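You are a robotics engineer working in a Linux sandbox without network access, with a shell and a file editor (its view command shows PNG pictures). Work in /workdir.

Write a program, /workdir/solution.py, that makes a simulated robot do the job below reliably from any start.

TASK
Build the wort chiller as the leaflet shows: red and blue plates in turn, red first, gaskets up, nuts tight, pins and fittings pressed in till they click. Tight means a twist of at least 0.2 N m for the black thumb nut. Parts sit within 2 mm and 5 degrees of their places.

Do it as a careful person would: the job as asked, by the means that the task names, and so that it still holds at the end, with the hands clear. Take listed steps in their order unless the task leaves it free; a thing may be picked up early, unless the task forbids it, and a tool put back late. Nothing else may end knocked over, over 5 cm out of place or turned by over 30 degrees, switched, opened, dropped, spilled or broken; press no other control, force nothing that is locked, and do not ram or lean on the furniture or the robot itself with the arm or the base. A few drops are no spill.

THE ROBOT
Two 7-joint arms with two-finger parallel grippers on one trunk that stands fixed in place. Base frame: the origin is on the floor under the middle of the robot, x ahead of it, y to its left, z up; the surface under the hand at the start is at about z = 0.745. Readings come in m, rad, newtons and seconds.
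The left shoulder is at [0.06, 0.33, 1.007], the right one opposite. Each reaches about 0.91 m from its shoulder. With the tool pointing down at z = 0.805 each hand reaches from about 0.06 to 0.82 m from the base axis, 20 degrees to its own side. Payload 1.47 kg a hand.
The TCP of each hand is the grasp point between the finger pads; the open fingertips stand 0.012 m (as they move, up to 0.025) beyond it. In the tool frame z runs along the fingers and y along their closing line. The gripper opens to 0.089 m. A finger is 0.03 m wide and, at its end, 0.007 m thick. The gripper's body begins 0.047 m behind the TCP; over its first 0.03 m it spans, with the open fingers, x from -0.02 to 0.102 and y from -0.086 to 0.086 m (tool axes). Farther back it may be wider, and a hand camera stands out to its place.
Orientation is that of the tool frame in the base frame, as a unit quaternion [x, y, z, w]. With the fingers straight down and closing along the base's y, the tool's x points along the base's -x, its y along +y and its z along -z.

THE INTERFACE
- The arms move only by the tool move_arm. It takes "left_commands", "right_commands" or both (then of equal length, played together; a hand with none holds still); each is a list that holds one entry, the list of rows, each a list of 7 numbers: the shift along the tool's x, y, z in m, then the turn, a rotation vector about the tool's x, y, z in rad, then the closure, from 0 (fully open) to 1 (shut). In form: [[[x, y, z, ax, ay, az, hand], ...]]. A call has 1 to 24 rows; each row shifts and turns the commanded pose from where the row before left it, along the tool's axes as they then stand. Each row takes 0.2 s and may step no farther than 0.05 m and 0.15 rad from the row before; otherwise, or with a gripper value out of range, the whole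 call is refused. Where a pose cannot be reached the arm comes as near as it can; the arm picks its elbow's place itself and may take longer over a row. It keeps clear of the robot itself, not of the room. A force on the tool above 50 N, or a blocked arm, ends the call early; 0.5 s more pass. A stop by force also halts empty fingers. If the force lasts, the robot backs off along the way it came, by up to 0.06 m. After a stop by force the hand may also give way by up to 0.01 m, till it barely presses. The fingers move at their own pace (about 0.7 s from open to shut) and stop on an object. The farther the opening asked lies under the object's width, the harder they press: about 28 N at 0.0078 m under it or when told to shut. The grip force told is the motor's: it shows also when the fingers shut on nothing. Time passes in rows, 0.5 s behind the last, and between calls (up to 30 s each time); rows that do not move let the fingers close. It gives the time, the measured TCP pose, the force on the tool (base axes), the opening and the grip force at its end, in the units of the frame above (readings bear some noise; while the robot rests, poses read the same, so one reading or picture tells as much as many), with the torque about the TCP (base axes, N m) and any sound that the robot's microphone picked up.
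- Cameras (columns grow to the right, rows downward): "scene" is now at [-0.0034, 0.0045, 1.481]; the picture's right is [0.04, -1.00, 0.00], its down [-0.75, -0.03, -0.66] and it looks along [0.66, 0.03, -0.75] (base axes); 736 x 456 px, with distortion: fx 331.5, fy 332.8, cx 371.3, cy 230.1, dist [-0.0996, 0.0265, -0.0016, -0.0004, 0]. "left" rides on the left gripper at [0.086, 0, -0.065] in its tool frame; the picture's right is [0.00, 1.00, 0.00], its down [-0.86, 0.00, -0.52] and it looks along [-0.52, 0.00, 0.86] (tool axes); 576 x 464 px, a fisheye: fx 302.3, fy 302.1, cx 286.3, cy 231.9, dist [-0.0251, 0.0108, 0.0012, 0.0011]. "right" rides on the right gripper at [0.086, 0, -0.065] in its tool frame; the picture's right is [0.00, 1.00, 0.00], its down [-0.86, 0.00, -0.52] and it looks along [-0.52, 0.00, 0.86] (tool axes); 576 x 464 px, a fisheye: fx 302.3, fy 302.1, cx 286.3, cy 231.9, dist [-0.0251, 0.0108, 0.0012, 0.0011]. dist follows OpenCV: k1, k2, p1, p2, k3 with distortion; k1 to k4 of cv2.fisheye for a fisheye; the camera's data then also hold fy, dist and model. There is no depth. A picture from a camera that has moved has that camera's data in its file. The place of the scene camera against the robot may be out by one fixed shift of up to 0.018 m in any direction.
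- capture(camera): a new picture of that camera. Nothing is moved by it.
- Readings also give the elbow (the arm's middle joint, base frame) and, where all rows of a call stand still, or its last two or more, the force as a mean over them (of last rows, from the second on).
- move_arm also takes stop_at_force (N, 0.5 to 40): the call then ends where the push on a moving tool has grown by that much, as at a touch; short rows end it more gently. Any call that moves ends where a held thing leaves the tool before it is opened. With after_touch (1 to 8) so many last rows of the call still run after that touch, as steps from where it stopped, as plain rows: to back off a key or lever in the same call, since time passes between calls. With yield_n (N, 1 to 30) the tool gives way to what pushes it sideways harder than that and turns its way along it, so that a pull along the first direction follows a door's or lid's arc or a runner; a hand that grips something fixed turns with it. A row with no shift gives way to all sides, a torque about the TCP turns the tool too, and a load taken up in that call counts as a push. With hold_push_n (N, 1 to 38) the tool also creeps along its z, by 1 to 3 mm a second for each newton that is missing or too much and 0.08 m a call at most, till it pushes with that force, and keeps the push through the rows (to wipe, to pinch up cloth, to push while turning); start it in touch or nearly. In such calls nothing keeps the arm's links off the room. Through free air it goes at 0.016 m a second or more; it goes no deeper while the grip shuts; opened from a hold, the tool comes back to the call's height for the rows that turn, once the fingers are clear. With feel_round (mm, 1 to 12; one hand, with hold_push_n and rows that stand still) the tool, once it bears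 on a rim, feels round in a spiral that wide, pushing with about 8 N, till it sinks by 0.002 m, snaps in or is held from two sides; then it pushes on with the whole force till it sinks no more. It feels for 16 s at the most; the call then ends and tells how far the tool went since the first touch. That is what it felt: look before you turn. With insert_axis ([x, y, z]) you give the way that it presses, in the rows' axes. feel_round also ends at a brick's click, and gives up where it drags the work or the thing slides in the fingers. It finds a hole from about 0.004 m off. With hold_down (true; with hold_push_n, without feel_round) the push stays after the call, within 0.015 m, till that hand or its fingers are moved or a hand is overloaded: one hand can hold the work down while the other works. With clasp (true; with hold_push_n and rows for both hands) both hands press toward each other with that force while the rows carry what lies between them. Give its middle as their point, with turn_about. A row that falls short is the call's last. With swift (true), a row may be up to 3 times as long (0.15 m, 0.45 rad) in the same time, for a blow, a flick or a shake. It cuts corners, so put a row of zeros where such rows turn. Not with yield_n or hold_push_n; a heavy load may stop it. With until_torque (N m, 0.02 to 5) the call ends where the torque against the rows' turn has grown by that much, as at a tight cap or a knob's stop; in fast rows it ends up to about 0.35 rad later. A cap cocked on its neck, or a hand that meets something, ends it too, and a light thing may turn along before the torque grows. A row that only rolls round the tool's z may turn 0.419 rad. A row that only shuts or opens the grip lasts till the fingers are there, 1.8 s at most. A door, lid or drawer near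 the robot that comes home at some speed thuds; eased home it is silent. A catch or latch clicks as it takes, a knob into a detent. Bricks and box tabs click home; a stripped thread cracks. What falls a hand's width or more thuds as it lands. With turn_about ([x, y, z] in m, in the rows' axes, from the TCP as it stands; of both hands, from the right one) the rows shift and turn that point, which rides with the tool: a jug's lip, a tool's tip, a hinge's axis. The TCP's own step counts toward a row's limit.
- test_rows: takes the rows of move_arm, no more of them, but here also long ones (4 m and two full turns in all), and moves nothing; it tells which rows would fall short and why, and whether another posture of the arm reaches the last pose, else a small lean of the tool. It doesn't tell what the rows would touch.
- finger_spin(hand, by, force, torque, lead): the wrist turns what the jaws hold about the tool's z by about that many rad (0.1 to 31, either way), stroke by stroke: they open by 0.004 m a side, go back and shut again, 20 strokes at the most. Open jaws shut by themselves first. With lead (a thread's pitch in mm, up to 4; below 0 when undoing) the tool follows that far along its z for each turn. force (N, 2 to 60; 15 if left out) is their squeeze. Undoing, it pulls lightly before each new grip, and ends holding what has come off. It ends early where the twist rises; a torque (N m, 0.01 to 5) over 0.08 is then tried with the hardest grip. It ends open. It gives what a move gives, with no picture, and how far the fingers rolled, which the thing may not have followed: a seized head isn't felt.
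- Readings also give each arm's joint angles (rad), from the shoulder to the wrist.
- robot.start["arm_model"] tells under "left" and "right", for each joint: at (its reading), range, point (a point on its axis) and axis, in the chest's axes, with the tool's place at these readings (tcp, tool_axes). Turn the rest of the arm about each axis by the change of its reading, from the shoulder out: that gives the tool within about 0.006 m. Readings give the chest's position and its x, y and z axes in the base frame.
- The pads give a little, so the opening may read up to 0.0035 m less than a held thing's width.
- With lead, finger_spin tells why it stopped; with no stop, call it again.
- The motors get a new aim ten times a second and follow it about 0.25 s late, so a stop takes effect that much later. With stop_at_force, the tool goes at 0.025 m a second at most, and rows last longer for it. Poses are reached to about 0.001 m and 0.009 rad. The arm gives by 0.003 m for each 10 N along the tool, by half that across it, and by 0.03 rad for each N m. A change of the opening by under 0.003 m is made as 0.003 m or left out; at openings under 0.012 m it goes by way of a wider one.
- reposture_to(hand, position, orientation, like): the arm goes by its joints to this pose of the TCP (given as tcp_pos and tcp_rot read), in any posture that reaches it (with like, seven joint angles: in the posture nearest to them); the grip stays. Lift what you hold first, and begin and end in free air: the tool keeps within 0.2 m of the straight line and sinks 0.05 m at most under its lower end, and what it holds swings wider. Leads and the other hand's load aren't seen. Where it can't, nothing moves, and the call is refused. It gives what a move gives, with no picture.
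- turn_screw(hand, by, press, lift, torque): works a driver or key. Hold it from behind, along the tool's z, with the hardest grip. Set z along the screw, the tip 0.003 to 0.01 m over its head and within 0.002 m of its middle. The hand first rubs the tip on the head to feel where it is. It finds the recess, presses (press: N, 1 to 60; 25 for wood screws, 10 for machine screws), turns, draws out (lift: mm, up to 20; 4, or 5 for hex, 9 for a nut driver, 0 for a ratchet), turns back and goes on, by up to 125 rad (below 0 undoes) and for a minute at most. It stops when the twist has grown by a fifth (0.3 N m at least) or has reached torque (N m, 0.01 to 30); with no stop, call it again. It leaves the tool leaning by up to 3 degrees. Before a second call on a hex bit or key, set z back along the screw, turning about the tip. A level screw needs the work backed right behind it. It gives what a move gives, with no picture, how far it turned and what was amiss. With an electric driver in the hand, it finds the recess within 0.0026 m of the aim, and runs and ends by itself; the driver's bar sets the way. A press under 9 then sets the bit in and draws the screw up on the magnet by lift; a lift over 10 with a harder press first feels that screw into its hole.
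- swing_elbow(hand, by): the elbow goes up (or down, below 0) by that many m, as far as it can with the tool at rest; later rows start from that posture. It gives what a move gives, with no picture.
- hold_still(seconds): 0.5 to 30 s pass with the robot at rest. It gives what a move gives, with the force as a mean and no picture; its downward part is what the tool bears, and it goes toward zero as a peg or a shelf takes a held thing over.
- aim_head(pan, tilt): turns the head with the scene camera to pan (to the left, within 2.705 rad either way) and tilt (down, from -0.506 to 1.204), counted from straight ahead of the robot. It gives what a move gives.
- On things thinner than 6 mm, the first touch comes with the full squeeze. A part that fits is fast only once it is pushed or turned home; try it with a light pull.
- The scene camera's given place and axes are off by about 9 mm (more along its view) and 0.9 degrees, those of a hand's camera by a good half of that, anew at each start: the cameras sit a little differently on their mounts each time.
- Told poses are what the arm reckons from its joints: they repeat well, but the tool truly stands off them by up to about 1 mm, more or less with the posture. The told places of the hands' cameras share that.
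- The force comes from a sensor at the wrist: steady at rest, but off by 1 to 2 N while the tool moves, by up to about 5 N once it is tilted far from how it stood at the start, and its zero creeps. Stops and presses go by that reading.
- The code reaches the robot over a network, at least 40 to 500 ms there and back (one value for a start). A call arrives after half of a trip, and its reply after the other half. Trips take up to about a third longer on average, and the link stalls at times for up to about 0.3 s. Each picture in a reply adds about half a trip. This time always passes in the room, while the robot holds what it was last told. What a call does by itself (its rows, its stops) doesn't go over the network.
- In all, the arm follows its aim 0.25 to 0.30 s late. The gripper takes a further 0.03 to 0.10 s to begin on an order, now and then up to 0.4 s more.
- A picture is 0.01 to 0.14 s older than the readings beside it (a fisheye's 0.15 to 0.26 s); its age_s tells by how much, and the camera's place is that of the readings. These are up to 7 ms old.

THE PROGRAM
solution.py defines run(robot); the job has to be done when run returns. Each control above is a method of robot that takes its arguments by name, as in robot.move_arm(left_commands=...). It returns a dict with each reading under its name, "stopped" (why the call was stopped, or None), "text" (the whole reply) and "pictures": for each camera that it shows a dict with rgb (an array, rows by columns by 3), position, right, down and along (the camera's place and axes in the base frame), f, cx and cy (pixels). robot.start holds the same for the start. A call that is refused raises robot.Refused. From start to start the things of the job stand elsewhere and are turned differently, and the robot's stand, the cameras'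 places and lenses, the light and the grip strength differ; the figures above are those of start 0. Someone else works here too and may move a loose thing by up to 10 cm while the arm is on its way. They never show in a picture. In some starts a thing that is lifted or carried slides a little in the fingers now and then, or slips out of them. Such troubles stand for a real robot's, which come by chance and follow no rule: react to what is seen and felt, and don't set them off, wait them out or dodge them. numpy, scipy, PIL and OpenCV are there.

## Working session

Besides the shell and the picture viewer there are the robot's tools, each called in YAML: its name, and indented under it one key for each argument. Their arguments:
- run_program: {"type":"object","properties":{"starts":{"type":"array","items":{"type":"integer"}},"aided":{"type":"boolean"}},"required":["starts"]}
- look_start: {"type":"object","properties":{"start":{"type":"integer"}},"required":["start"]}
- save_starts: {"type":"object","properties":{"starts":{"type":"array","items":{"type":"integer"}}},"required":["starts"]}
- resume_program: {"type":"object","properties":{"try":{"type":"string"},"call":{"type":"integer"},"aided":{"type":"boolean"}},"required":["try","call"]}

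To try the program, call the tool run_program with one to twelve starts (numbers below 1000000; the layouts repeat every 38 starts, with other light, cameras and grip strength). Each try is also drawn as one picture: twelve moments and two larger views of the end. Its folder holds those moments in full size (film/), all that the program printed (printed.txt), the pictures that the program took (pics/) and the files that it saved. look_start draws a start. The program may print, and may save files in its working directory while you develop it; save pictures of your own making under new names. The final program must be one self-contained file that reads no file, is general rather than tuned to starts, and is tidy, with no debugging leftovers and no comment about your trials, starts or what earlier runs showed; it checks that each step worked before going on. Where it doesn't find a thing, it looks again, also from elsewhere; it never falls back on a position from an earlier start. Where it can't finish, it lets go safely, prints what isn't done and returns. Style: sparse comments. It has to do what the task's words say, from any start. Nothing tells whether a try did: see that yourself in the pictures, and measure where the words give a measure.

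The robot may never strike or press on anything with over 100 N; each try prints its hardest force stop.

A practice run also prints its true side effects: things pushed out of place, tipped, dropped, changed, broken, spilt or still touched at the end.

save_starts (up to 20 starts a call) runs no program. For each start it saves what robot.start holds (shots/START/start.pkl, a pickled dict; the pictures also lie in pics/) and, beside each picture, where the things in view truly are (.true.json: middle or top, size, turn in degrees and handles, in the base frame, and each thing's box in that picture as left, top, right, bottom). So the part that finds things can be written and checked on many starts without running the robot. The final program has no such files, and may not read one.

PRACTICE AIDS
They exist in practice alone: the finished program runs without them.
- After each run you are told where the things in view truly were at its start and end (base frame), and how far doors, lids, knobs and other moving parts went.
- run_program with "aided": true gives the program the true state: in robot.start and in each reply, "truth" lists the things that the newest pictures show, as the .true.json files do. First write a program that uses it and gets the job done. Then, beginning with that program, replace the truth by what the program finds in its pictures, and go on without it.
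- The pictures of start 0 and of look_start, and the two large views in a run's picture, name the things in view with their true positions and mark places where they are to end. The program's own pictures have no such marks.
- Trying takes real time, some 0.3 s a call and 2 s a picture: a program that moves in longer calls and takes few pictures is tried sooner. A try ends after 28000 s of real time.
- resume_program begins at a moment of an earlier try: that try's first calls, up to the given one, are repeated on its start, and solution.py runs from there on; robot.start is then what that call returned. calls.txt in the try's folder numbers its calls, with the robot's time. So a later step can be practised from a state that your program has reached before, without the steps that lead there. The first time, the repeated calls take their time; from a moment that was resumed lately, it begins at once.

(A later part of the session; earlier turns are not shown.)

```bash
cd /workdir/dev && cat p5_bench.py p6_stock.py
```

```text
# ---------------------------------------------------------------- the table and the ways over it

CRUISE = TABLE_Z + 0.11


class Bench:
    """What stands on the table, and how the arms get about over it."""

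    def __init__(self, robot):
        self.robot, self.arms = robot, [Arm(robot, side) for side in ('left', 'right')]
        self.desk, self.active, self.cruise = None, None, CRUISE
        self.loose, self.built, self.fixed = [], [], []

    @property
    def things(self):
        return self.loose + self.built + self.fixed

    @property
    def base(self):
        return self.built[0]

    @property
    def table(self):
        return self.desk.pose

    @property
    def loaded(self):
        return next((arm for arm in self.arms if arm.load), None)

    def room(self, points):
        """Distance from the walls at the table's left and back, and from the leaflet that leans there."""
        x, y, z = self.table.inv()(points).T
        leaflet = np.maximum(0.9 * (0.045 + 0.45 * z - x), np.abs(y) - 0.26)
        return np.min([0.534 - y, 0.6 + y, 0.3 - x, leaflet], axis=0)

    def on_table(self, points, margin):
        """Which of the points are over the free part of the table top, or within a margin of it."""
        x, y, _ = np.abs(self.table.inv()(points).T) - self.desk.shape[0].half[:, None]
        return (np.maximum(x, y) < margin) & (self.room(points) > -0.012 - margin)

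    def clearance(self, points, ignore=(), radius=0.):
        least = self.room(points).min()
        low = points[points[:, 2] < self.cruise + 0.02 + radius]
        for part in self.things + [self.desk]:
            near = low[norm(low - part.pose.p) < part.radius + 0.02 + radius]
            if len(near) and part not in ignore:
                least = min(least, part.distance(near).min())
        return least - radius

    def bulk(self, arm):
        points = hand_points(round(arm.gap / MM), 10 * MM)
        return np.vstack([points, arm.hold(skin(arm.load.shape, 10 * MM))]) if arm.load else points

    def aloft(self, arm, pose, rise=0.):
        lowest = pose(self.bulk(arm))[:, 2].min()
        inward = unit((arm.shoulder - pose.p) * [1, 1, 0])
        return pose.raised(max(self.cruise + rise - lowest, 0)).shifted(0.5 * rise * inward)

    def roomy(self, arm, goal):
        """Whether an arm reaches a pose, well clear of the walls."""
        q = arm.posture(goal)
        return q is not None and min(self.room(goal(self.bulk(arm))).min(), self.room(arm.kin.links(q)[1]).min() - 0.05) > 0.01

    def swing_is_free(self, arm, first, last):
        bulk, gaps = self.bulk(arm), []
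        for q in np.linspace(first, last, 16):
            tool, links = arm.kin.links(q)
            points = tool(bulk)
            gaps.append(min(self.room(points).min(), self.clearance(links, radius=0.055), self.clearance(points) + 0.008,
                            points[:, 2].min() - (self.cruise - 0.025)))
        return min(gaps) > min(0.015, gaps[0] - 0.003, gaps[-1] - 0.003)

    def swing(self, arm, goal):
        """Goes by the joints to a pose over the goal, on a way that has been checked."""
        for rise in (0, 0.025, 0.06, 0.11):
            start, end = self.aloft(arm, arm.aim, rise), self.aloft(arm, goal, rise)
            first, last = arm.kin.solve(start, arm.q, arm.q[2]), arm.posture(end)
            if first is not None and last is not None and self.swing_is_free(arm, first, last):
                if norm(start.p - arm.aim.p) > MM:
                    arm.move(self.aloft(arm, arm.aim), start)
                try:
                    arm.jump(end, last)
                    arm.mishaps += [end] * bool(arm.stopped)
                    return not arm.stopped
                except self.robot.Refused:
                    continue
        return False

    def rise(self, arm):
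        arm.aim = arm.pose
        arm.move(self.aloft(arm, arm.pose))

    def parking(self, arm):
        ahead = self.table.R[:, 0]
        return Pose(arm.shoulder + 0.33 * ahead, pointing(self.table.yaw))

    def park(self, arm):
        if not self.swing(arm, self.parking(arm)):
            raise Trouble(f'the {arm.side} arm has no free way back')

    def travel(self, arm, goal):
        if self.active not in (arm, None):
            self.park(self.active)
        self.active = arm
        ahead = self.parking(arm).p + 0.2 * self.table.R[:, 0] - 0.08 * UP
        stops = [Pose(p, pointing(arm.bearing(p))) for p in ((arm.aim.p + goal.p) / 2, ahead)] + [self.parking(arm)]
        if not (self.swing(arm, goal) or any(self.swing(arm, stop) and self.swing(arm, goal) for stop in stops)):
            raise Trouble(f'the {arm.side} arm has no free way')
        if norm(goal.p - arm.aim.p) > MM and not arm.move(self.aloft(arm, goal), goal):
            raise Trouble(f'the {arm.side} hand met something on its way')

    def find_table(self, views):
        _, desk = candidates(views, 'table', flat(0.5, 0, 0), (0.9, 1.2), 1, cell=10 * MM)[0]
        refine([(v, desk) for v in views], [], [Freedom(desk.pose, (20, 20, 0, 0, 0, 3), [(desk, 'pose')])], (12, 8, 5))
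        ahead = desk.pose.R[:, 0] @ desk.pose.p > 0
        self.desk = Part('table', flat(*desk.pose.p[:2], TABLE_Z, desk.pose.yaw + (0 if ahead else PI)))

    def tour(self, turn=0.):
        """Pictures of each half of the table from several sides."""
        views = {arm: [] for arm in self.arms}
        for side, arms in ((-1, self.arms[::-1]), (1, self.arms)):
            for x, y, z, azimuth, gap in ((-.18, .03, .18, 0, FULL_GAP), (-.15, .2, .15, -90, FULL_GAP),
                                          (-.12, .33, .17, 0, FULL_GAP), (-.15, .31, .15, 80, .05),
                                          (-.15, .27, .16, 140, .025)):
                goal = self.table @ Pose((x, side * y, z), pointing(side * np.radians(azimuth) + turn))
                arm = next((a for a in arms if self.roomy(a, self.aloft(a, goal))), None)
                if arm:
                    self.travel(arm, self.aloft(arm, goal))
                    if abs(arm.gap - gap) > 3 * MM:
                        arm.grip(gap)
                    views[arm].append(arm.look())
        return views
# ---------------------------------------------------------------- keeping track of the parts

STOCK = {'red plate': 4, 'blue plate': 4, 'cover': 1, 'base': 1, 'holder': 1, 'thermometer': 1, 'pin': 2, 'nut': 4,
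         'red fitting': 2, 'blue fitting': 2}
SOCKETS = {'pin': [flat(-HOLDER_PITCH, 0, 6 * MM), flat(0, 0, 6 * MM)], 'thermometer': [flat(HOLDER_PITCH, 0, 28 * MM)]}
# heights over the seat at which a small part is still clear, and at which it has surely been taken (mm)
ENTRIES = {'pin': (12, 9), 'nut': (16, 13), 'fitting': (13, 9.5), 'thermometer': (24, 15)}
SURE = 0.58
# the quality of a fit, or else the support, that shows a fallen part
CONVINCING = {'fitting': (0.52, 99), 'thermometer': (0.62, 52), 'pin': (0.66, 99), 'nut': (0.7, 40)}


def refit(views, part, others):
    """Fits a part near where it was last seen."""
    if part.tilted:
        return fit(views, [part], others, (1.5, 1.5, 0.5, 0.7, 0.7, 1.5), frame=flat(*part.middle))
    part.pose = flat(*part.pose.p[:2], part.level, part.pose.yaw)
    return fit(views, [part], others, (4, 4, 0.4, 0, 0, 0 if part.kind in ROUND else 3))


class Store(Bench):
    """Finds the parts, and finds them again when they have been moved or have fallen."""

    def __init__(self, robot):
        super().__init__(robot)
        self.wanted, self.seats = None, []

    def known(self, kind):
        return [p for p in self.things + [a.load for a in self.arms if a.load] if p.kind == kind]

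    def lacking(self):
        return [kind for kind, count in STOCK.items() if len(self.known(kind)) < count]

    def calibrate(self, arm, views):
        mount_by_fingers(views)
        plates = [p for kind in ('red plate', 'blue plate')
                  for score, p in candidates(views, kind, self.table @ flat(-0.09, 0, 0), (0.21, 0.53), 4) if score > 0.35]
        good = len(plates) > 1 and mount_by_plates(views, plates) > 0.8
        arm.mount = views[0].mount
        return good

    def survey(self):
        first = {arm: arm.view(self.robot.start) for arm in self.arms}
        self.find_table(list(first.values()))
        for arm in self.arms:
            self.park(arm)
        views = self.tour()
        self.arms = [arm for arm in self.arms if len(views[arm]) > 2]
        if not all([self.calibrate(arm, views[arm]) for arm in self.arms]):
            more = self.tour(turn=0.5)
            views = {arm: views[arm] + more[arm] for arm in self.arms}
            if not all([self.calibrate(arm, views[arm]) for arm in self.arms]):
                raise Trouble('the hand cameras could not be calibrated')
        for arm in self.arms:
            first[arm].mount = arm.mount
        views = [view for arm in self.arms for view in views[arm]]
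        self.find_table(views + [first[arm] for arm in self.arms])
        self.sweep(views)
        for turn in (0.5, -0.5):
            if self.lacking():
                self.sweep_again(turn)
        if self.lacking():
            raise Hopeless('not found: ' + ', '.join(self.lacking()))

    def guesses(self, views, kind, around=None):
        """Where a part may be, if it stands as it was laid out."""
        if kind in SOCKETS:
            return [Part(kind, holder.pose @ socket) for holder in self.known('holder') for socket in SOCKETS[kind]]
        region, half, count = self.table @ flat(-0.09, 0, 0), (0.215, 0.525), STOCK[kind] + 10
        if around is not None:
            region, half, count = Pose(around, self.table.R), [0.13 + Part(kind, Pose()).radius] * 2, STOCK[kind] + 4
        found = [part for score, part in candidates(views, kind, region, half, count) if score > 0.3]
        if kind == 'holder':
            found = [Part(kind, p.pose @ flat(x * MM, 0, 0)) for p in found[:3] for x in range(-40, 41, 8)]
            found.sort(key=lambda p: -refit(nearest(views, p), p, []))
            found = [Part(kind, p.pose @ flat(0, 0, 0, turn)) for p in found[:2] for turn in (0, PI)]
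            found.sort(key=lambda p: -sum(refit(nearest(views, p), Part(k, p.pose @ s), []) for k in SOCKETS for s in SOCKETS[k]))
        return found

    def vacant(self, part):
        """Whether a part would be on the table here, and not inside another."""
        body = part.shape[0]
        probe = part.pose(body.centre + body.half * [0.6, 0.6, 0.2 if 'plate' in part.kind else 0.6]
                          * list(product((1, -1), repeat=3)))
        beneath = ('rest', 'holder', 'base') if part.kind in SOCKETS else ('rest',)
        return self.on_table(part.middle[None], 0)[0] and all(
            p.distance(probe).min() > 0 for p in self.things if p.kind not in beneath)

    def enter(self, part):
        {'base': self.built, 'holder': self.fixed}.get(part.kind, self.loose).append(part)
        if 'plate' in part.kind and not part.stray:
            self.fixed.append(Part('rest', flat(*part.pose.p[:2], part.level, part.pose.yaw)))
        for seat in SEATS.get(part.kind, ()) if part.kind == self.wanted else ():
            self.seated(part.kind, seat)

    def seated(self, kind, seat):
        """The part, if there is one, that has got to a seat or near enough over it, be it by a fall."""
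        above = (ENTRIES[family(kind)][1] + 0.5 if kind in ROUND else 3) * MM
        for part in [p for p in self.things if p.kind == kind]:
            off = (self.base.pose @ seat).inv() @ part.pose
            square = off.tilt < 0.15 if kind in ROUND else off.tilt < 0.03 and abs(wrap(off.yaw, PI)) < 0.05
            if square and norm(off.p[:2]) < 3.5 * MM and -above < off.p[2] < above:
                if part in self.loose:
                    self.forget(part)
                    self.built.append(part)
                    part.pose = self.base.pose @ seat
                return part
        return None

    def forget(self, part):
        self.loose, self.built, self.fixed = ([p for p in parts if p is not part]
                                              for parts in (self.loose, self.built, self.fixed))

    def confirm(self, views, part):
        """Fits a part where it was last seen; it is struck off the list if the pictures don't show it there."""
        before = part.pose
        if not nearest(views, part) or refit(views, part, self.things) > (0.4 if 'fitting' in part.kind else 0.5):
            return True
        self.forget(part)
        part.pose = before
        return False

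    def recheck(self, views, around, radius):
        """Makes sure that the things in plain view round a place are still where they were."""
        for part in self.known('holder') + list(self.loose):
            others = [p for p in self.things if p is not part]
            marks = part.pose(skin(part.shape[:1], 1)[1::2] + UP * 2 * MM)
            seen = [v for v in nearest(views, part) if v.shows(marks, others).all()]
            if seen and not part.tilted and norm((part.pose.p - around)[:2]) < radius:
                self.confirm(seen, part)

    def look_at(self, point, count=3):
        """Pictures of a place from above, from different sides."""
        options = []
        for arm in sorted(self.arms, key=lambda a: norm(a.shoulder - point)):
            for turn, back in product((0, 1.2, -1.2, 2.4), (0, 0.05, 0.1, 0.18)):
                goal = Pose((*point[:2], TABLE_Z + 0.16), pointing(arm.bearing(point) + turn, 2 * back))
                goal = self.aloft(arm, goal.shifted(-back * unit((point - arm.shoulder) * [1, 1, 0])))
                if (arm, turn) not in [o[:2] for o in options] and self.roomy(arm, goal):
                    options.append((arm, turn, goal))
        views = []
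        for arm, _, goal in options[:count]:
            self.travel(arm, goal)
            if arm.gap < 0.08:
                arm.grip(FULL_GAP)
            views.append(arm.look())
        return views

    def hunt(self, views, kind, around):
        buried = [p for p in self.built if 'plate' in p.kind][:-1]
        known = [p for p in self.things if p not in buried]
        return hunt(views, kind, around, known, self.on_table, 6 if kind in ROUND else 3) if views else []

    def fly_high(self, hidden):
        """Sets the height of the ways over what lies about, and higher while a big part may lie anywhere."""
        tops = [p.outline()[:, 2].max() + 0.02 for p in self.loose if p.stray]
        self.cruise = max([CRUISE + 0.045 * (hidden and any(kind not in ROUND for kind in self.lacking()))] + tops)

    def perches(self, around):
        """For each free seat near a place, the ways in which the wanted part may have come down on it."""
        for seat in (self.base.pose @ seat for seat in self.seats):
            taken = any(norm((p.pose.p - seat.p)[:2]) < 5 * MM for p in self.built if p.kind in ROUND)
            if norm((seat.p - around)[:2]) < 0.06 and not taken:
                poses = [seat.raised(z * MM) for z in range(-3, 20, 3)]
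                poses += [seat @ flat(0, 0, 0.012, yaw) @ Pose(R=exp_rot([0, tilt, 0])) for tilt in (0.3, 0.45, 0.6)
                          for yaw in np.arange(16) * PI / 8 if 'fitting' in self.wanted]
                yield [Part(self.wanted, pose) for pose in poses]

    def search(self, around):
        """Looks at a place from three sides for the missing parts, however they may lie."""
        self.fly_high(bool(self.built))
        views = self.look_at(around)
        self.recheck(views, around, 0.2)
        for kind in self.lacking() if views else ():
            starts = [[part] for part in self.guesses(views, kind, around) if self.vacant(part)][:4]
            if kind in ('base', 'holder'):
                fits = [(99, refit(views, part, self.things), part) for part, in starts]
            else:
                starts += [lies(kind, pose, self.things) for _, pose in self.hunt(views, kind, around)]
                starts += self.perches(around) if kind == self.wanted else []
                fits = sorted((pin_down(views, parts, self.things) for parts in starts), key=lambda f: -f[0])
            least, plenty = CONVINCING.get(family(kind), (0.72, np.inf))
            for support, good, part in fits:
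                if (good > least and support > 20 or support > plenty) and kind in self.lacking() and self.vacant(part):
                    self.enter(part)
        self.fly_high(False)

    def sweep(self, views):
        """Enters the missing parts that pictures of the whole table show, and looks closer where they only hint."""
        hints = []
        for kind in self.lacking():
            for part in self.guesses(views, kind):
                if kind in self.lacking() and self.vacant(part):
                    hints.append(Part(kind, part.pose))
                    if refit(nearest(views, part), part, self.things) > SURE + 0.2 * bool(self.built[1:]):
                        self.enter(part)
        places = [self.table((x, y, 0)) for x in (-0.2, 0) for y in (-0.42, -0.21, 0, 0.21, 0.42)]
        for kind in self.lacking():
            traces = [found for place in places if kind not in ('base', 'holder')
                      for found in self.hunt(nearest(views, Part(kind, Pose(place)), 4), kind, place)[:2]]
            leads = [Part(kind, pose) for _, pose in sorted(traces, key=lambda found: -found[0])]
            own = [p for p in hints if p.kind == kind and self.vacant(p)]
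            visited = []
            for place in [p.middle for p in own[:1] + leads[:3] + own[1:3]]:
                if kind in self.lacking() and all(norm(place - other) > 0.05 for other in visited):
                    visited.append(place)
                    self.search(place)

    def sweep_again(self, turn):
        self.fly_high(bool(self.built))
        views = [view for own in self.tour(turn).values() for view in own]
        self.recheck(views, self.table.p, 1)
        self.sweep(views)
        self.fly_high(False)
```

```bash
cd /workdir/dev && cat p7_hands.py
```

```text
# ---------------------------------------------------------------- taking parts, and setting them down

# width in the grip, opening on the way there, height of the fingertips over the part's foot (mm)
GRIPS = {'pin': (8, 24, 31), 'plate': (52, 59, -6), 'cover': (22, 36, 13.5), 'nut': (24, 36, 4),
         'fitting': (18, 30, 7), 'thermometer': (32, 44, -1)}
LEANS = np.radians([0, 8, -6, 15, -12, 22, 30, 38])
# the tilts (degrees) at which a part may be set down, if not just upright
STANDS = {'nut': (0, 90, -90), 'thermometer': (58, -58, 70, -70)}


class Grasp(Pose):
    """The tool's pose in the frame of a part, with the part's width there and the opening on the way."""

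    def __init__(self, pose, width, opening=None):
        super().__init__(pose.p, pose.R)
        self.width, self.opening = width, opening or width + 7 * MM


def grip_of(part):
    return np.array(GRIPS[family(part.kind)]) * MM


def grasp(part, azimuth, lean, cant=0., along=0., ease=0., reach=0.):
    """The tool leans along the pads and cants across them; it holds the part off its middle by along,
    less deep by ease, and past its axis by reach."""
    width, opening, low = grip_of(part)
    R = pointing(azimuth, lean) @ exp_rot([cant, 0, 0])
    height = 0.014 * abs(np.sin(lean)) + reach * abs(np.cos(lean))
    z = low + ease + height - abs(cant) * width / 2 if R[2, 2] < 0.01 else part.top - 3.5 * MM - height
    tip = np.array([along * np.cos(azimuth), 0, z]) + R[:, 2] * reach
    return Grasp(Pose(tip - R[:, 2] * fingertip(width), R), width, None if part.stray else opening)


def styles(part, turning=False):
    """The kinds of grasp to try on a part, each with its drawback; turning ones stand it up from any pose."""
    if 'plate' in part.kind:
        return [(4 * abs(lean) + (lean < 0) + 25 * abs(cant) + abs(along) / 15 + 0.5 * ease, (lean, cant, along * MM, ease * MM))
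                for lean, cant, along, ease in product(LEANS, (0, 0.1, -0.1), (0, -22, 22, -44, 44), (0, 4, 6.5))]
    if turning and part.tilted:
        return [(2 * abs(abs(lean) - part.pose.tilt) + 6 / reach, (lean, 0, 0, 0, reach * MM))
                for lean, reach in product(np.radians(range(-150, 151, 10)), (10, 7, 4, 2.5, 1.5))
                if abs(abs(lean) - part.pose.tilt) < 1.1 and (abs(lean) < 1.6) == (part.pose.tilt < 2.2)]
    if part.tilted and part.kind in ROUND:
        return [(4 / reach - lean, (lean, 0, 0, 0, reach * MM)) for lean, reach in product(LEANS[-3:], (9, 6, 4))
                if part.pose.tilt - lean < 0.6 and (part.kind == 'thermometer' or part.pose.tilt < 0.6)]
    return [((8 if part.kind in ROUND else 4) * abs(lean) + (lean < 0) + 0.6 * ease, (lean, 0, 0, ease * MM))
            for lean, ease in product(LEANS, (0, 4) if part.stray else (0,))]


def grasps(part, style):
    count = 24 if part.kind in ROUND else 4 if part.kind == 'cover' else 2
    return [grasp(part, azimuth, *style) for azimuth in np.arange(count) * 2 * PI / count]


def clutches(part):
    """Grasps from above, also by one end or end to end, that only get a small part out of a corner."""
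    points = np.mgrid[-16:17, -16:17, -22:57].reshape(3, -1).T * MM
    points = part.pose(points[part.distance(part.pose(points)) < 0.4 * MM])
    steep, low, high = abs(part.pose.R[2, 2]), points[:, 2].min() + 2.5 * MM, points[:, 2].max() - 6 * MM
    turns = np.radians(range(0, 360, 15 if steep > 0.99 else 180 if steep > 0.2 else 90))
    for height, turn, lean in product((low, high) if high > low + 0.012 else (low,), turns, np.radians([0, 15, -12, 30])):
        azimuth = np.arctan2(*part.pose.R[1::-1, 2]) + turn
        R, ahead = pointing(azimuth, lean), pointing(azimuth)[:, 0]
        middle = points[points[:, 2] > height - 3 * MM].mean(0)
        for slide in np.arange(-36, 37, 4) * MM:
            tip = np.r_[middle[:2], height + 0.016 * abs(np.sin(lean))] + slide * ahead
            x, y, z = ((points - tip) @ R).T
            near, firm = y[(np.abs(x) < 0.019) & (z < 0.004)], y[(np.abs(x) < 0.011) & (z < -MM)]
            if len(firm) > 30 and np.ptp(near) - np.ptp(firm) < 1.2 * MM:
                width = np.ptp(near)
                tool = Pose(tip + R[:, 1] * (near.min() + width / 2) - R[:, 2] * fingertip(width), R)
                drawback = 5 + 4 * abs(lean) + abs(slide) / 0.008 + 2 * (width > 0.05) + 2 * (height > low)
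                yield drawback, Grasp(part.pose.inv() @ tool, width)


def way_out(tool):
    """Upward, but between the jaws."""
    return unit(UP - tool.R[2, 1] * tool.R[:, 1])


class Hands(Store):
    def strain(self, arm, tool, gap, part, hanging=0.):
        """How awkward a pose at a part is for an arm: infinite where it is out of reach or too tight."""
        if tool.R[2, 2] > 0.01 or norm(tool((0, 0, -0.247)) - arm.shoulder) > STRETCH + 0.08:
            return np.inf
        hand = tool(hand_points(round(gap / MM)))
        lifts = (0, 0.012, 0.03) if abs(tool.R[2, 1]) > 0.12 else (0,)
        room = min(self.clearance(hand + lift * way_out(tool), [part]) for lift in lifts)
        q = arm.posture(tool) if room > 1.5 * MM else None
        aloft = tool.raised(max(self.cruise + 3 * MM + hanging - hand[:, 2].min(), 0))
        if q is None or abs(q[6]) > 2.9 or arm.kin.solve(aloft, q) is None:
            return np.inf
        links = arm.kin.links(q)[1]
        room = min(room, self.clearance(links, [part], 0.05))
        awkward = max(norm(links[3] - arm.shoulder) - 0.61, 0) / 0.02 + 5 * (abs(q[6]) > 2.7)
        for bad in arm.mishaps:
            if norm((bad.p - tool.p)[:2]) < 0.025:
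                awkward += 2 * (abs(bad.R[:, 1] @ tool.R[:, 1]) > 0.9) + 2 * (bad.R[:, 2] @ tool.R[:, 2] > 0.995)
        return np.inf if room < 1.5 * MM else max(8 * MM - room, 0) / (3 * MM) + awkward

    def takes(self, arm, part, holds):
        hanging = max(grip_of(part)[2], 0) + 0.021 * (part.kind == 'thermometer')
        return [self.strain(arm, part.pose @ hold, hold.opening, part, hanging) for hold in holds]

    def ways(self, arm, part, seat, style):
        """Ways to take a part and to hold it on its seat, as (strain, grasp, turned seat)."""
        holds = grasps(part, style)
        takes, n = self.takes(arm, part, holds), len(holds)
        if min(takes) == np.inf:
            return []
        place = (self.base.pose @ seat).raised(8 * MM - style[3] if 'plate' in part.kind else 0)
        puts = [self.strain(arm, place @ hold, hold.width + 9 * MM, part) for hold in holds]
        if part.kind == 'cover':  # held lengthwise it hides most of the base
            puts = np.add(puts, [3, 0, 3, 0])
        return [(takes[i] + puts[j] + 0.02 * abs(wrap(2 * PI * (j - i) / n + place.yaw - part.pose.yaw)),
                 holds[i], seat @ flat(0, 0, 0, 2 * PI * (j - i) / n))
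                for i, j in product(range(n), repeat=2) if part.kind in ROUND or (i - j) % (n // 2) == 0]

    def plan(self, parts, seat):
        """The arm, part, grasp and turned seat that strain least, if there are any; the busy arm is preferred."""
        choices = [(drawback + (arm is not self.active) + 0.1 * norm(part.pose.p - arm.shoulder), arm, part, style)
                   for arm, part in product(self.arms, parts) for drawback, style in styles(part)]
        best = (np.inf,)
        for drawback, arm, part, style in sorted(choices, key=lambda choice: choice[0]):
            if drawback > best[0] - (3.2 if 'plate' in part.kind else 0.5):
                break
            options = [(cost + drawback, arm, part, *way) for cost, *way in self.ways(arm, part, seat, style)]
            best = min([best] + options, key=lambda option: option[0])
        return best[1:]

    def fetch(self, kind, seat):
        """Picks up a part for a seat on the base, a fallen one first; gives the arm, or None if the seat is filled."""
        self.wanted = kind
        self.seats = [s for other in SEATS if family(other) == family(kind) for s in SEATS[other]] or [seat]
        for turn in (0.5, -0.5) * 5:
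            parts = [p for p in self.loose if p.kind == kind]
            first = [p for p in parts if p.stray] or parts
            if self.loaded and self.loaded.seat:
                return self.loaded
            if self.loaded:
                self.search(self.set_down(self.loaded))
            elif self.seated(kind, seat):
                return None
            elif not parts:
                self.sweep_again(turn)
                if turn < 0 and not (self.seated(kind, seat) or any(p.kind == kind for p in self.loose)):
                    raise Hopeless(f'a {kind} is nowhere on the table')
            elif way := self.plan(first, seat):
                self.pick(*way)
            elif not (self.shift(first[0]) or 'plate' in kind and self.drag(first[0])):
                if len(first) == len(parts):
                    raise Hopeless(f'no hand can take a {kind} from where it lies')
                first[0].stray = False
        raise Hopeless(f'a {kind} could not be picked up')

    def pick(self, arm, part, hold, seat=None):
        count, arm.seat = len(self.things), seat
        if not (self.approach(arm, part, hold) and self.take(arm, part, hold)) and len(self.things) < count:
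            self.search(part.middle)

    def approach(self, arm, part, hold):
        count, planned, opening = len(self.things), part.pose.p, hold.opening
        self.travel(arm, self.aloft(arm, part.pose @ hold))
        arm.grip(opening)
        view = arm.look()
        self.recheck([view], planned, 0.16)
        if len(self.things) < count or not self.confirm([view], part) or norm(part.pose.p - planned) > 6 * MM:
            return False
        goal = part.pose @ hold
        height = part.outline()[:, 2].max() + 0.018 - goal(hand_points(round(opening / MM)))[:, 2].min()
        ready = goal.shifted(way_out(goal) * min(height, 0.06))
        if not arm.move(Pose((*ready.p[:2], max(arm.aim.p[2], ready.p[2])), ready.R), ready):
            arm.mishaps.append(goal)
            self.rise(arm)
            self.forget(part)
            return False
        return self.confirm([arm.look()], part) and norm(part.pose.p - planned) < 8 * MM

    def take(self, arm, part, hold):
        goal = part.pose @ hold
        ready = goal.shifted(way_out(goal) * ((arm.aim.p - goal.p) @ way_out(goal)))
        touched = not arm.move(ready, goal, stop_at_force=6)
        self.forget(part)
        if arm.pose.p[2] - goal.p[2] < 2.5 * MM:
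            if touched:
                arm.move(arm.pose.raised(1.2 * MM))
            arm.grip(0)
            if abs(arm.gap - hold.width) < 2.5 * MM:
                arm.load, arm.hold, arm.width = part, arm.pose.inv() @ part.pose, hold.width
                arm.hold.p[1] = hold.inv().p[1]
                arm.first_hold, arm.origin = arm.hold, None if part.stray else part.pose
                arm.clicked = False
                arm.move(arm.aim.raised(0.022), step=0.008)
                arm.move(self.aloft(arm, arm.aim))
                self.fly_high(False)
                return True
            arm.grip(hold.opening)
        arm.mishaps.append(goal)
        arm.move(ready)
        self.rise(arm)
        return False

    def free_places(self, part, hold):
        """Poses in which a part can be set down from a grasp."""
        if 'plate' in part.kind:
            return [p.pose @ flat(0, 0, 0, turn) for p in self.known('rest') for turn in (0, PI)
                    if self.clearance(p.pose(skin(part.shape[:1], 0.01) + 4 * MM * UP), [part]) > 3 * MM]
        spots = self.table(grid((0.121, 0.37), 0.03).reshape(-1, 3) - [0.11, 0, 0])
        room = np.min([p.distance(spots + 0.01 * UP) for p in self.things if p is not part], axis=0) - part.radius
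        worth = np.minimum(room, 0.05) - 0.05 * norm(spots - self.base.pose.p) + 0.015 * self.on_table(spots, -0.1)
        worth[room < 0.01] = -np.inf
        chosen, places = [], []
        while worth.max() > -np.inf and len(chosen) < 10:
            chosen.append(spots[worth.argmax()])
            worth[norm(spots - chosen[-1]) < 0.07] = -np.inf
        turns = [exp_rot(hold.R[:, 1] * tilt) for tilt in np.radians(STANDS.get(part.kind, [0]))]
        for R in turns + [part.pose.R] * (part.tilted and part.kind in ROUND):
            stand = rested(Part(part.kind, Pose(UP, R)), []).pose
            if (stand @ hold)(hand_points(round(hold.opening / MM)))[:, 2].min() > TABLE_Z - 0.045:
                places += [flat(*spot[:2], 0, yaw) @ stand for spot in chosen for yaw in np.arange(12) * PI / 6]
        return places

    def resting_place(self, arm, part, hold, home=None):
        """The best free place for a part in this grasp, as (strain, pose); it may be let go a little over it.

        A part that can't be stood up yet is laid so that the next grasp can do that."""
        best, places = (np.inf, None), [home] * bool(home) + self.free_places(part, hold)
        options = [(drop + 15 * round(place.tilt, 2), place.raised(drop * MM)) for place in places for drop in (0, 4, 8)]
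        for drawback, place in sorted(options, key=lambda option: option[0]):
            if best[0] < drawback + 2:
                break
            cost = drawback + self.strain(arm, place @ hold, hold.opening, part)
            if place.tilt > 0.05 and cost < best[0]:
                again = Pose(place(part.shape[0].centre) + 0.022 * UP, pointing(np.arctan2(*place.R[1::-1, 2]), -0.35))
                cost += 0.5 * self.strain(arm, again, grip_of(part)[1], part)
            best = min(best, (cost, place), key=lambda option: option[0])
        return best

    def shift(self, part):
        """Picks up a part that lies badly, to set it down better; tells whether there was a way."""
        holds = [(drawback + 5 * abs((part.pose @ hold).R[2, 1]), hold) for drawback, style in styles(part, turning=True)
                 for hold in grasps(part, style) if abs((part.pose @ hold).R[2, 1]) < 0.3]
        holds += clutches(part) if part.kind in ROUND else []
        options = [(drawback + self.takes(arm, part, [hold])[0], arm, hold) for arm in self.arms for drawback, hold in holds]
        best, tried = (np.inf,), set()
        for cost, arm, hold in sorted(options, key=lambda option: option[0]):
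            key = arm, round(hold.R[2, 2], 1), round(hold.R[2, 0], 1)
            if key not in tried and cost < best[0] - 3:
                tried.add(key)
                best = min(best, (cost + self.resting_place(arm, part, hold)[0], arm, part, hold), key=lambda b: b[0])
        if best[1:]:
            self.pick(*best[1:])
        return bool(best[1:])

    def set_down(self, arm):
        """Puts the load where it came from, or on a free place; gives the place."""
        part, hold = arm.load, Grasp(arm.hold.inv(), arm.width)
        place = self.resting_place(arm, part, hold, arm.origin)[1]
        if place is None:
            raise Trouble(f'there is no place to set the {part.kind} down')
        goal = place @ hold
        self.travel(arm, self.aloft(arm, goal))
        arm.settle(goal.raised(0.015))
        for _ in range(2):
            if arm.pose.p[2] > goal.p[2] + 2 * MM:
                arm.move(goal.raised(-MM), stop_at_force=4)
        self.let_go(arm)
        return place.p

    def let_go(self, arm):
        arm.load = None
        arm.grip(min(arm.gap + 9 * MM, FULL_GAP))
        arm.aim = arm.pose
        arm.move(arm.aim.raised(0.02), step=0.008)
        self.rise(arm)

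    def poke(self, part, points, radius):
        """An arm, and its pose with the shut fingertips on the first of the points, that suits them all."""
        best = (np.inf, None, None)
        for lean, arm, turn in product(LEANS, self.arms, np.arange(12) * PI / 6):
            drawback = 8 * abs(lean) + (lean < 0) + (arm is not self.active) + 0.2 * abs(wrap(turn))
            if drawback < best[0] - 0.5:
                R = pointing(heading(arm.pose) + turn, lean)
                tools = [Pose(point + UP * radius * abs(np.sin(lean)) - R[:, 2] * fingertip(0), R) for point in points]
                cost = drawback + max(self.strain(arm, tool, 0, part) for tool in tools)
                best = min(best, (cost, arm, tools[0]), key=lambda option: option[0])
        return best[1:]

    def drag(self, plate):
        """Draws a plate into the open with the fingertips on its top; tells whether there was a way."""
        body = plate.pose(skin(plate.shape[:1], 8 * MM) * [1, 1, 0] + 4 * MM * UP)
        fingers = np.array([(x, y, 6) for x in (-16, 0, 16) for y in (-34, 34)]) * MM
        gap = lambda points: self.clearance(points, [plate, self.desk])
        options, first = [], min(gap(body), 0) - MM
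        for yaw, length in product(plate.pose.yaw + np.arange(16) * PI / 8, (0.02, 0.035, 0.055, 0.085)):
            step = length * np.array([np.cos(yaw), np.sin(yaw), 0])
            end = flat(*(plate.middle + step)[:2], TABLE_Z, plate.pose.yaw)
            if self.desk.distance(end(fingers * [1.3, 1.3, 0])).max() < MM and min(
                    gap(body + t * step) for t in np.linspace(0.1, 1, 8)) > first:
                options.append((min(gap(end(fingers)), 0.015) + min(gap(body + step), 0.01) - 0.1 * length, step))
        top = plate.pose(UP * (PLATE_H + 0.018 * np.sin(plate.pose.tilt)))
        for _, step in sorted(options, key=lambda option: -option[0])[:6]:
            arm, touch = self.poke(plate, [top, top + step], 0.016)
            if arm:
                self.travel(arm, self.aloft(arm, touch))
                arm.grip(0)
                arm.move(touch.raised(0.025))
                arm.lower(0.045, 3)
                arm.move(arm.aim.shifted(step), step=4 * MM, hold_push_n=7)
                self.rise(arm)
                self.forget(plate)
                self.search(plate.middle + step)
                return True
        return False
```

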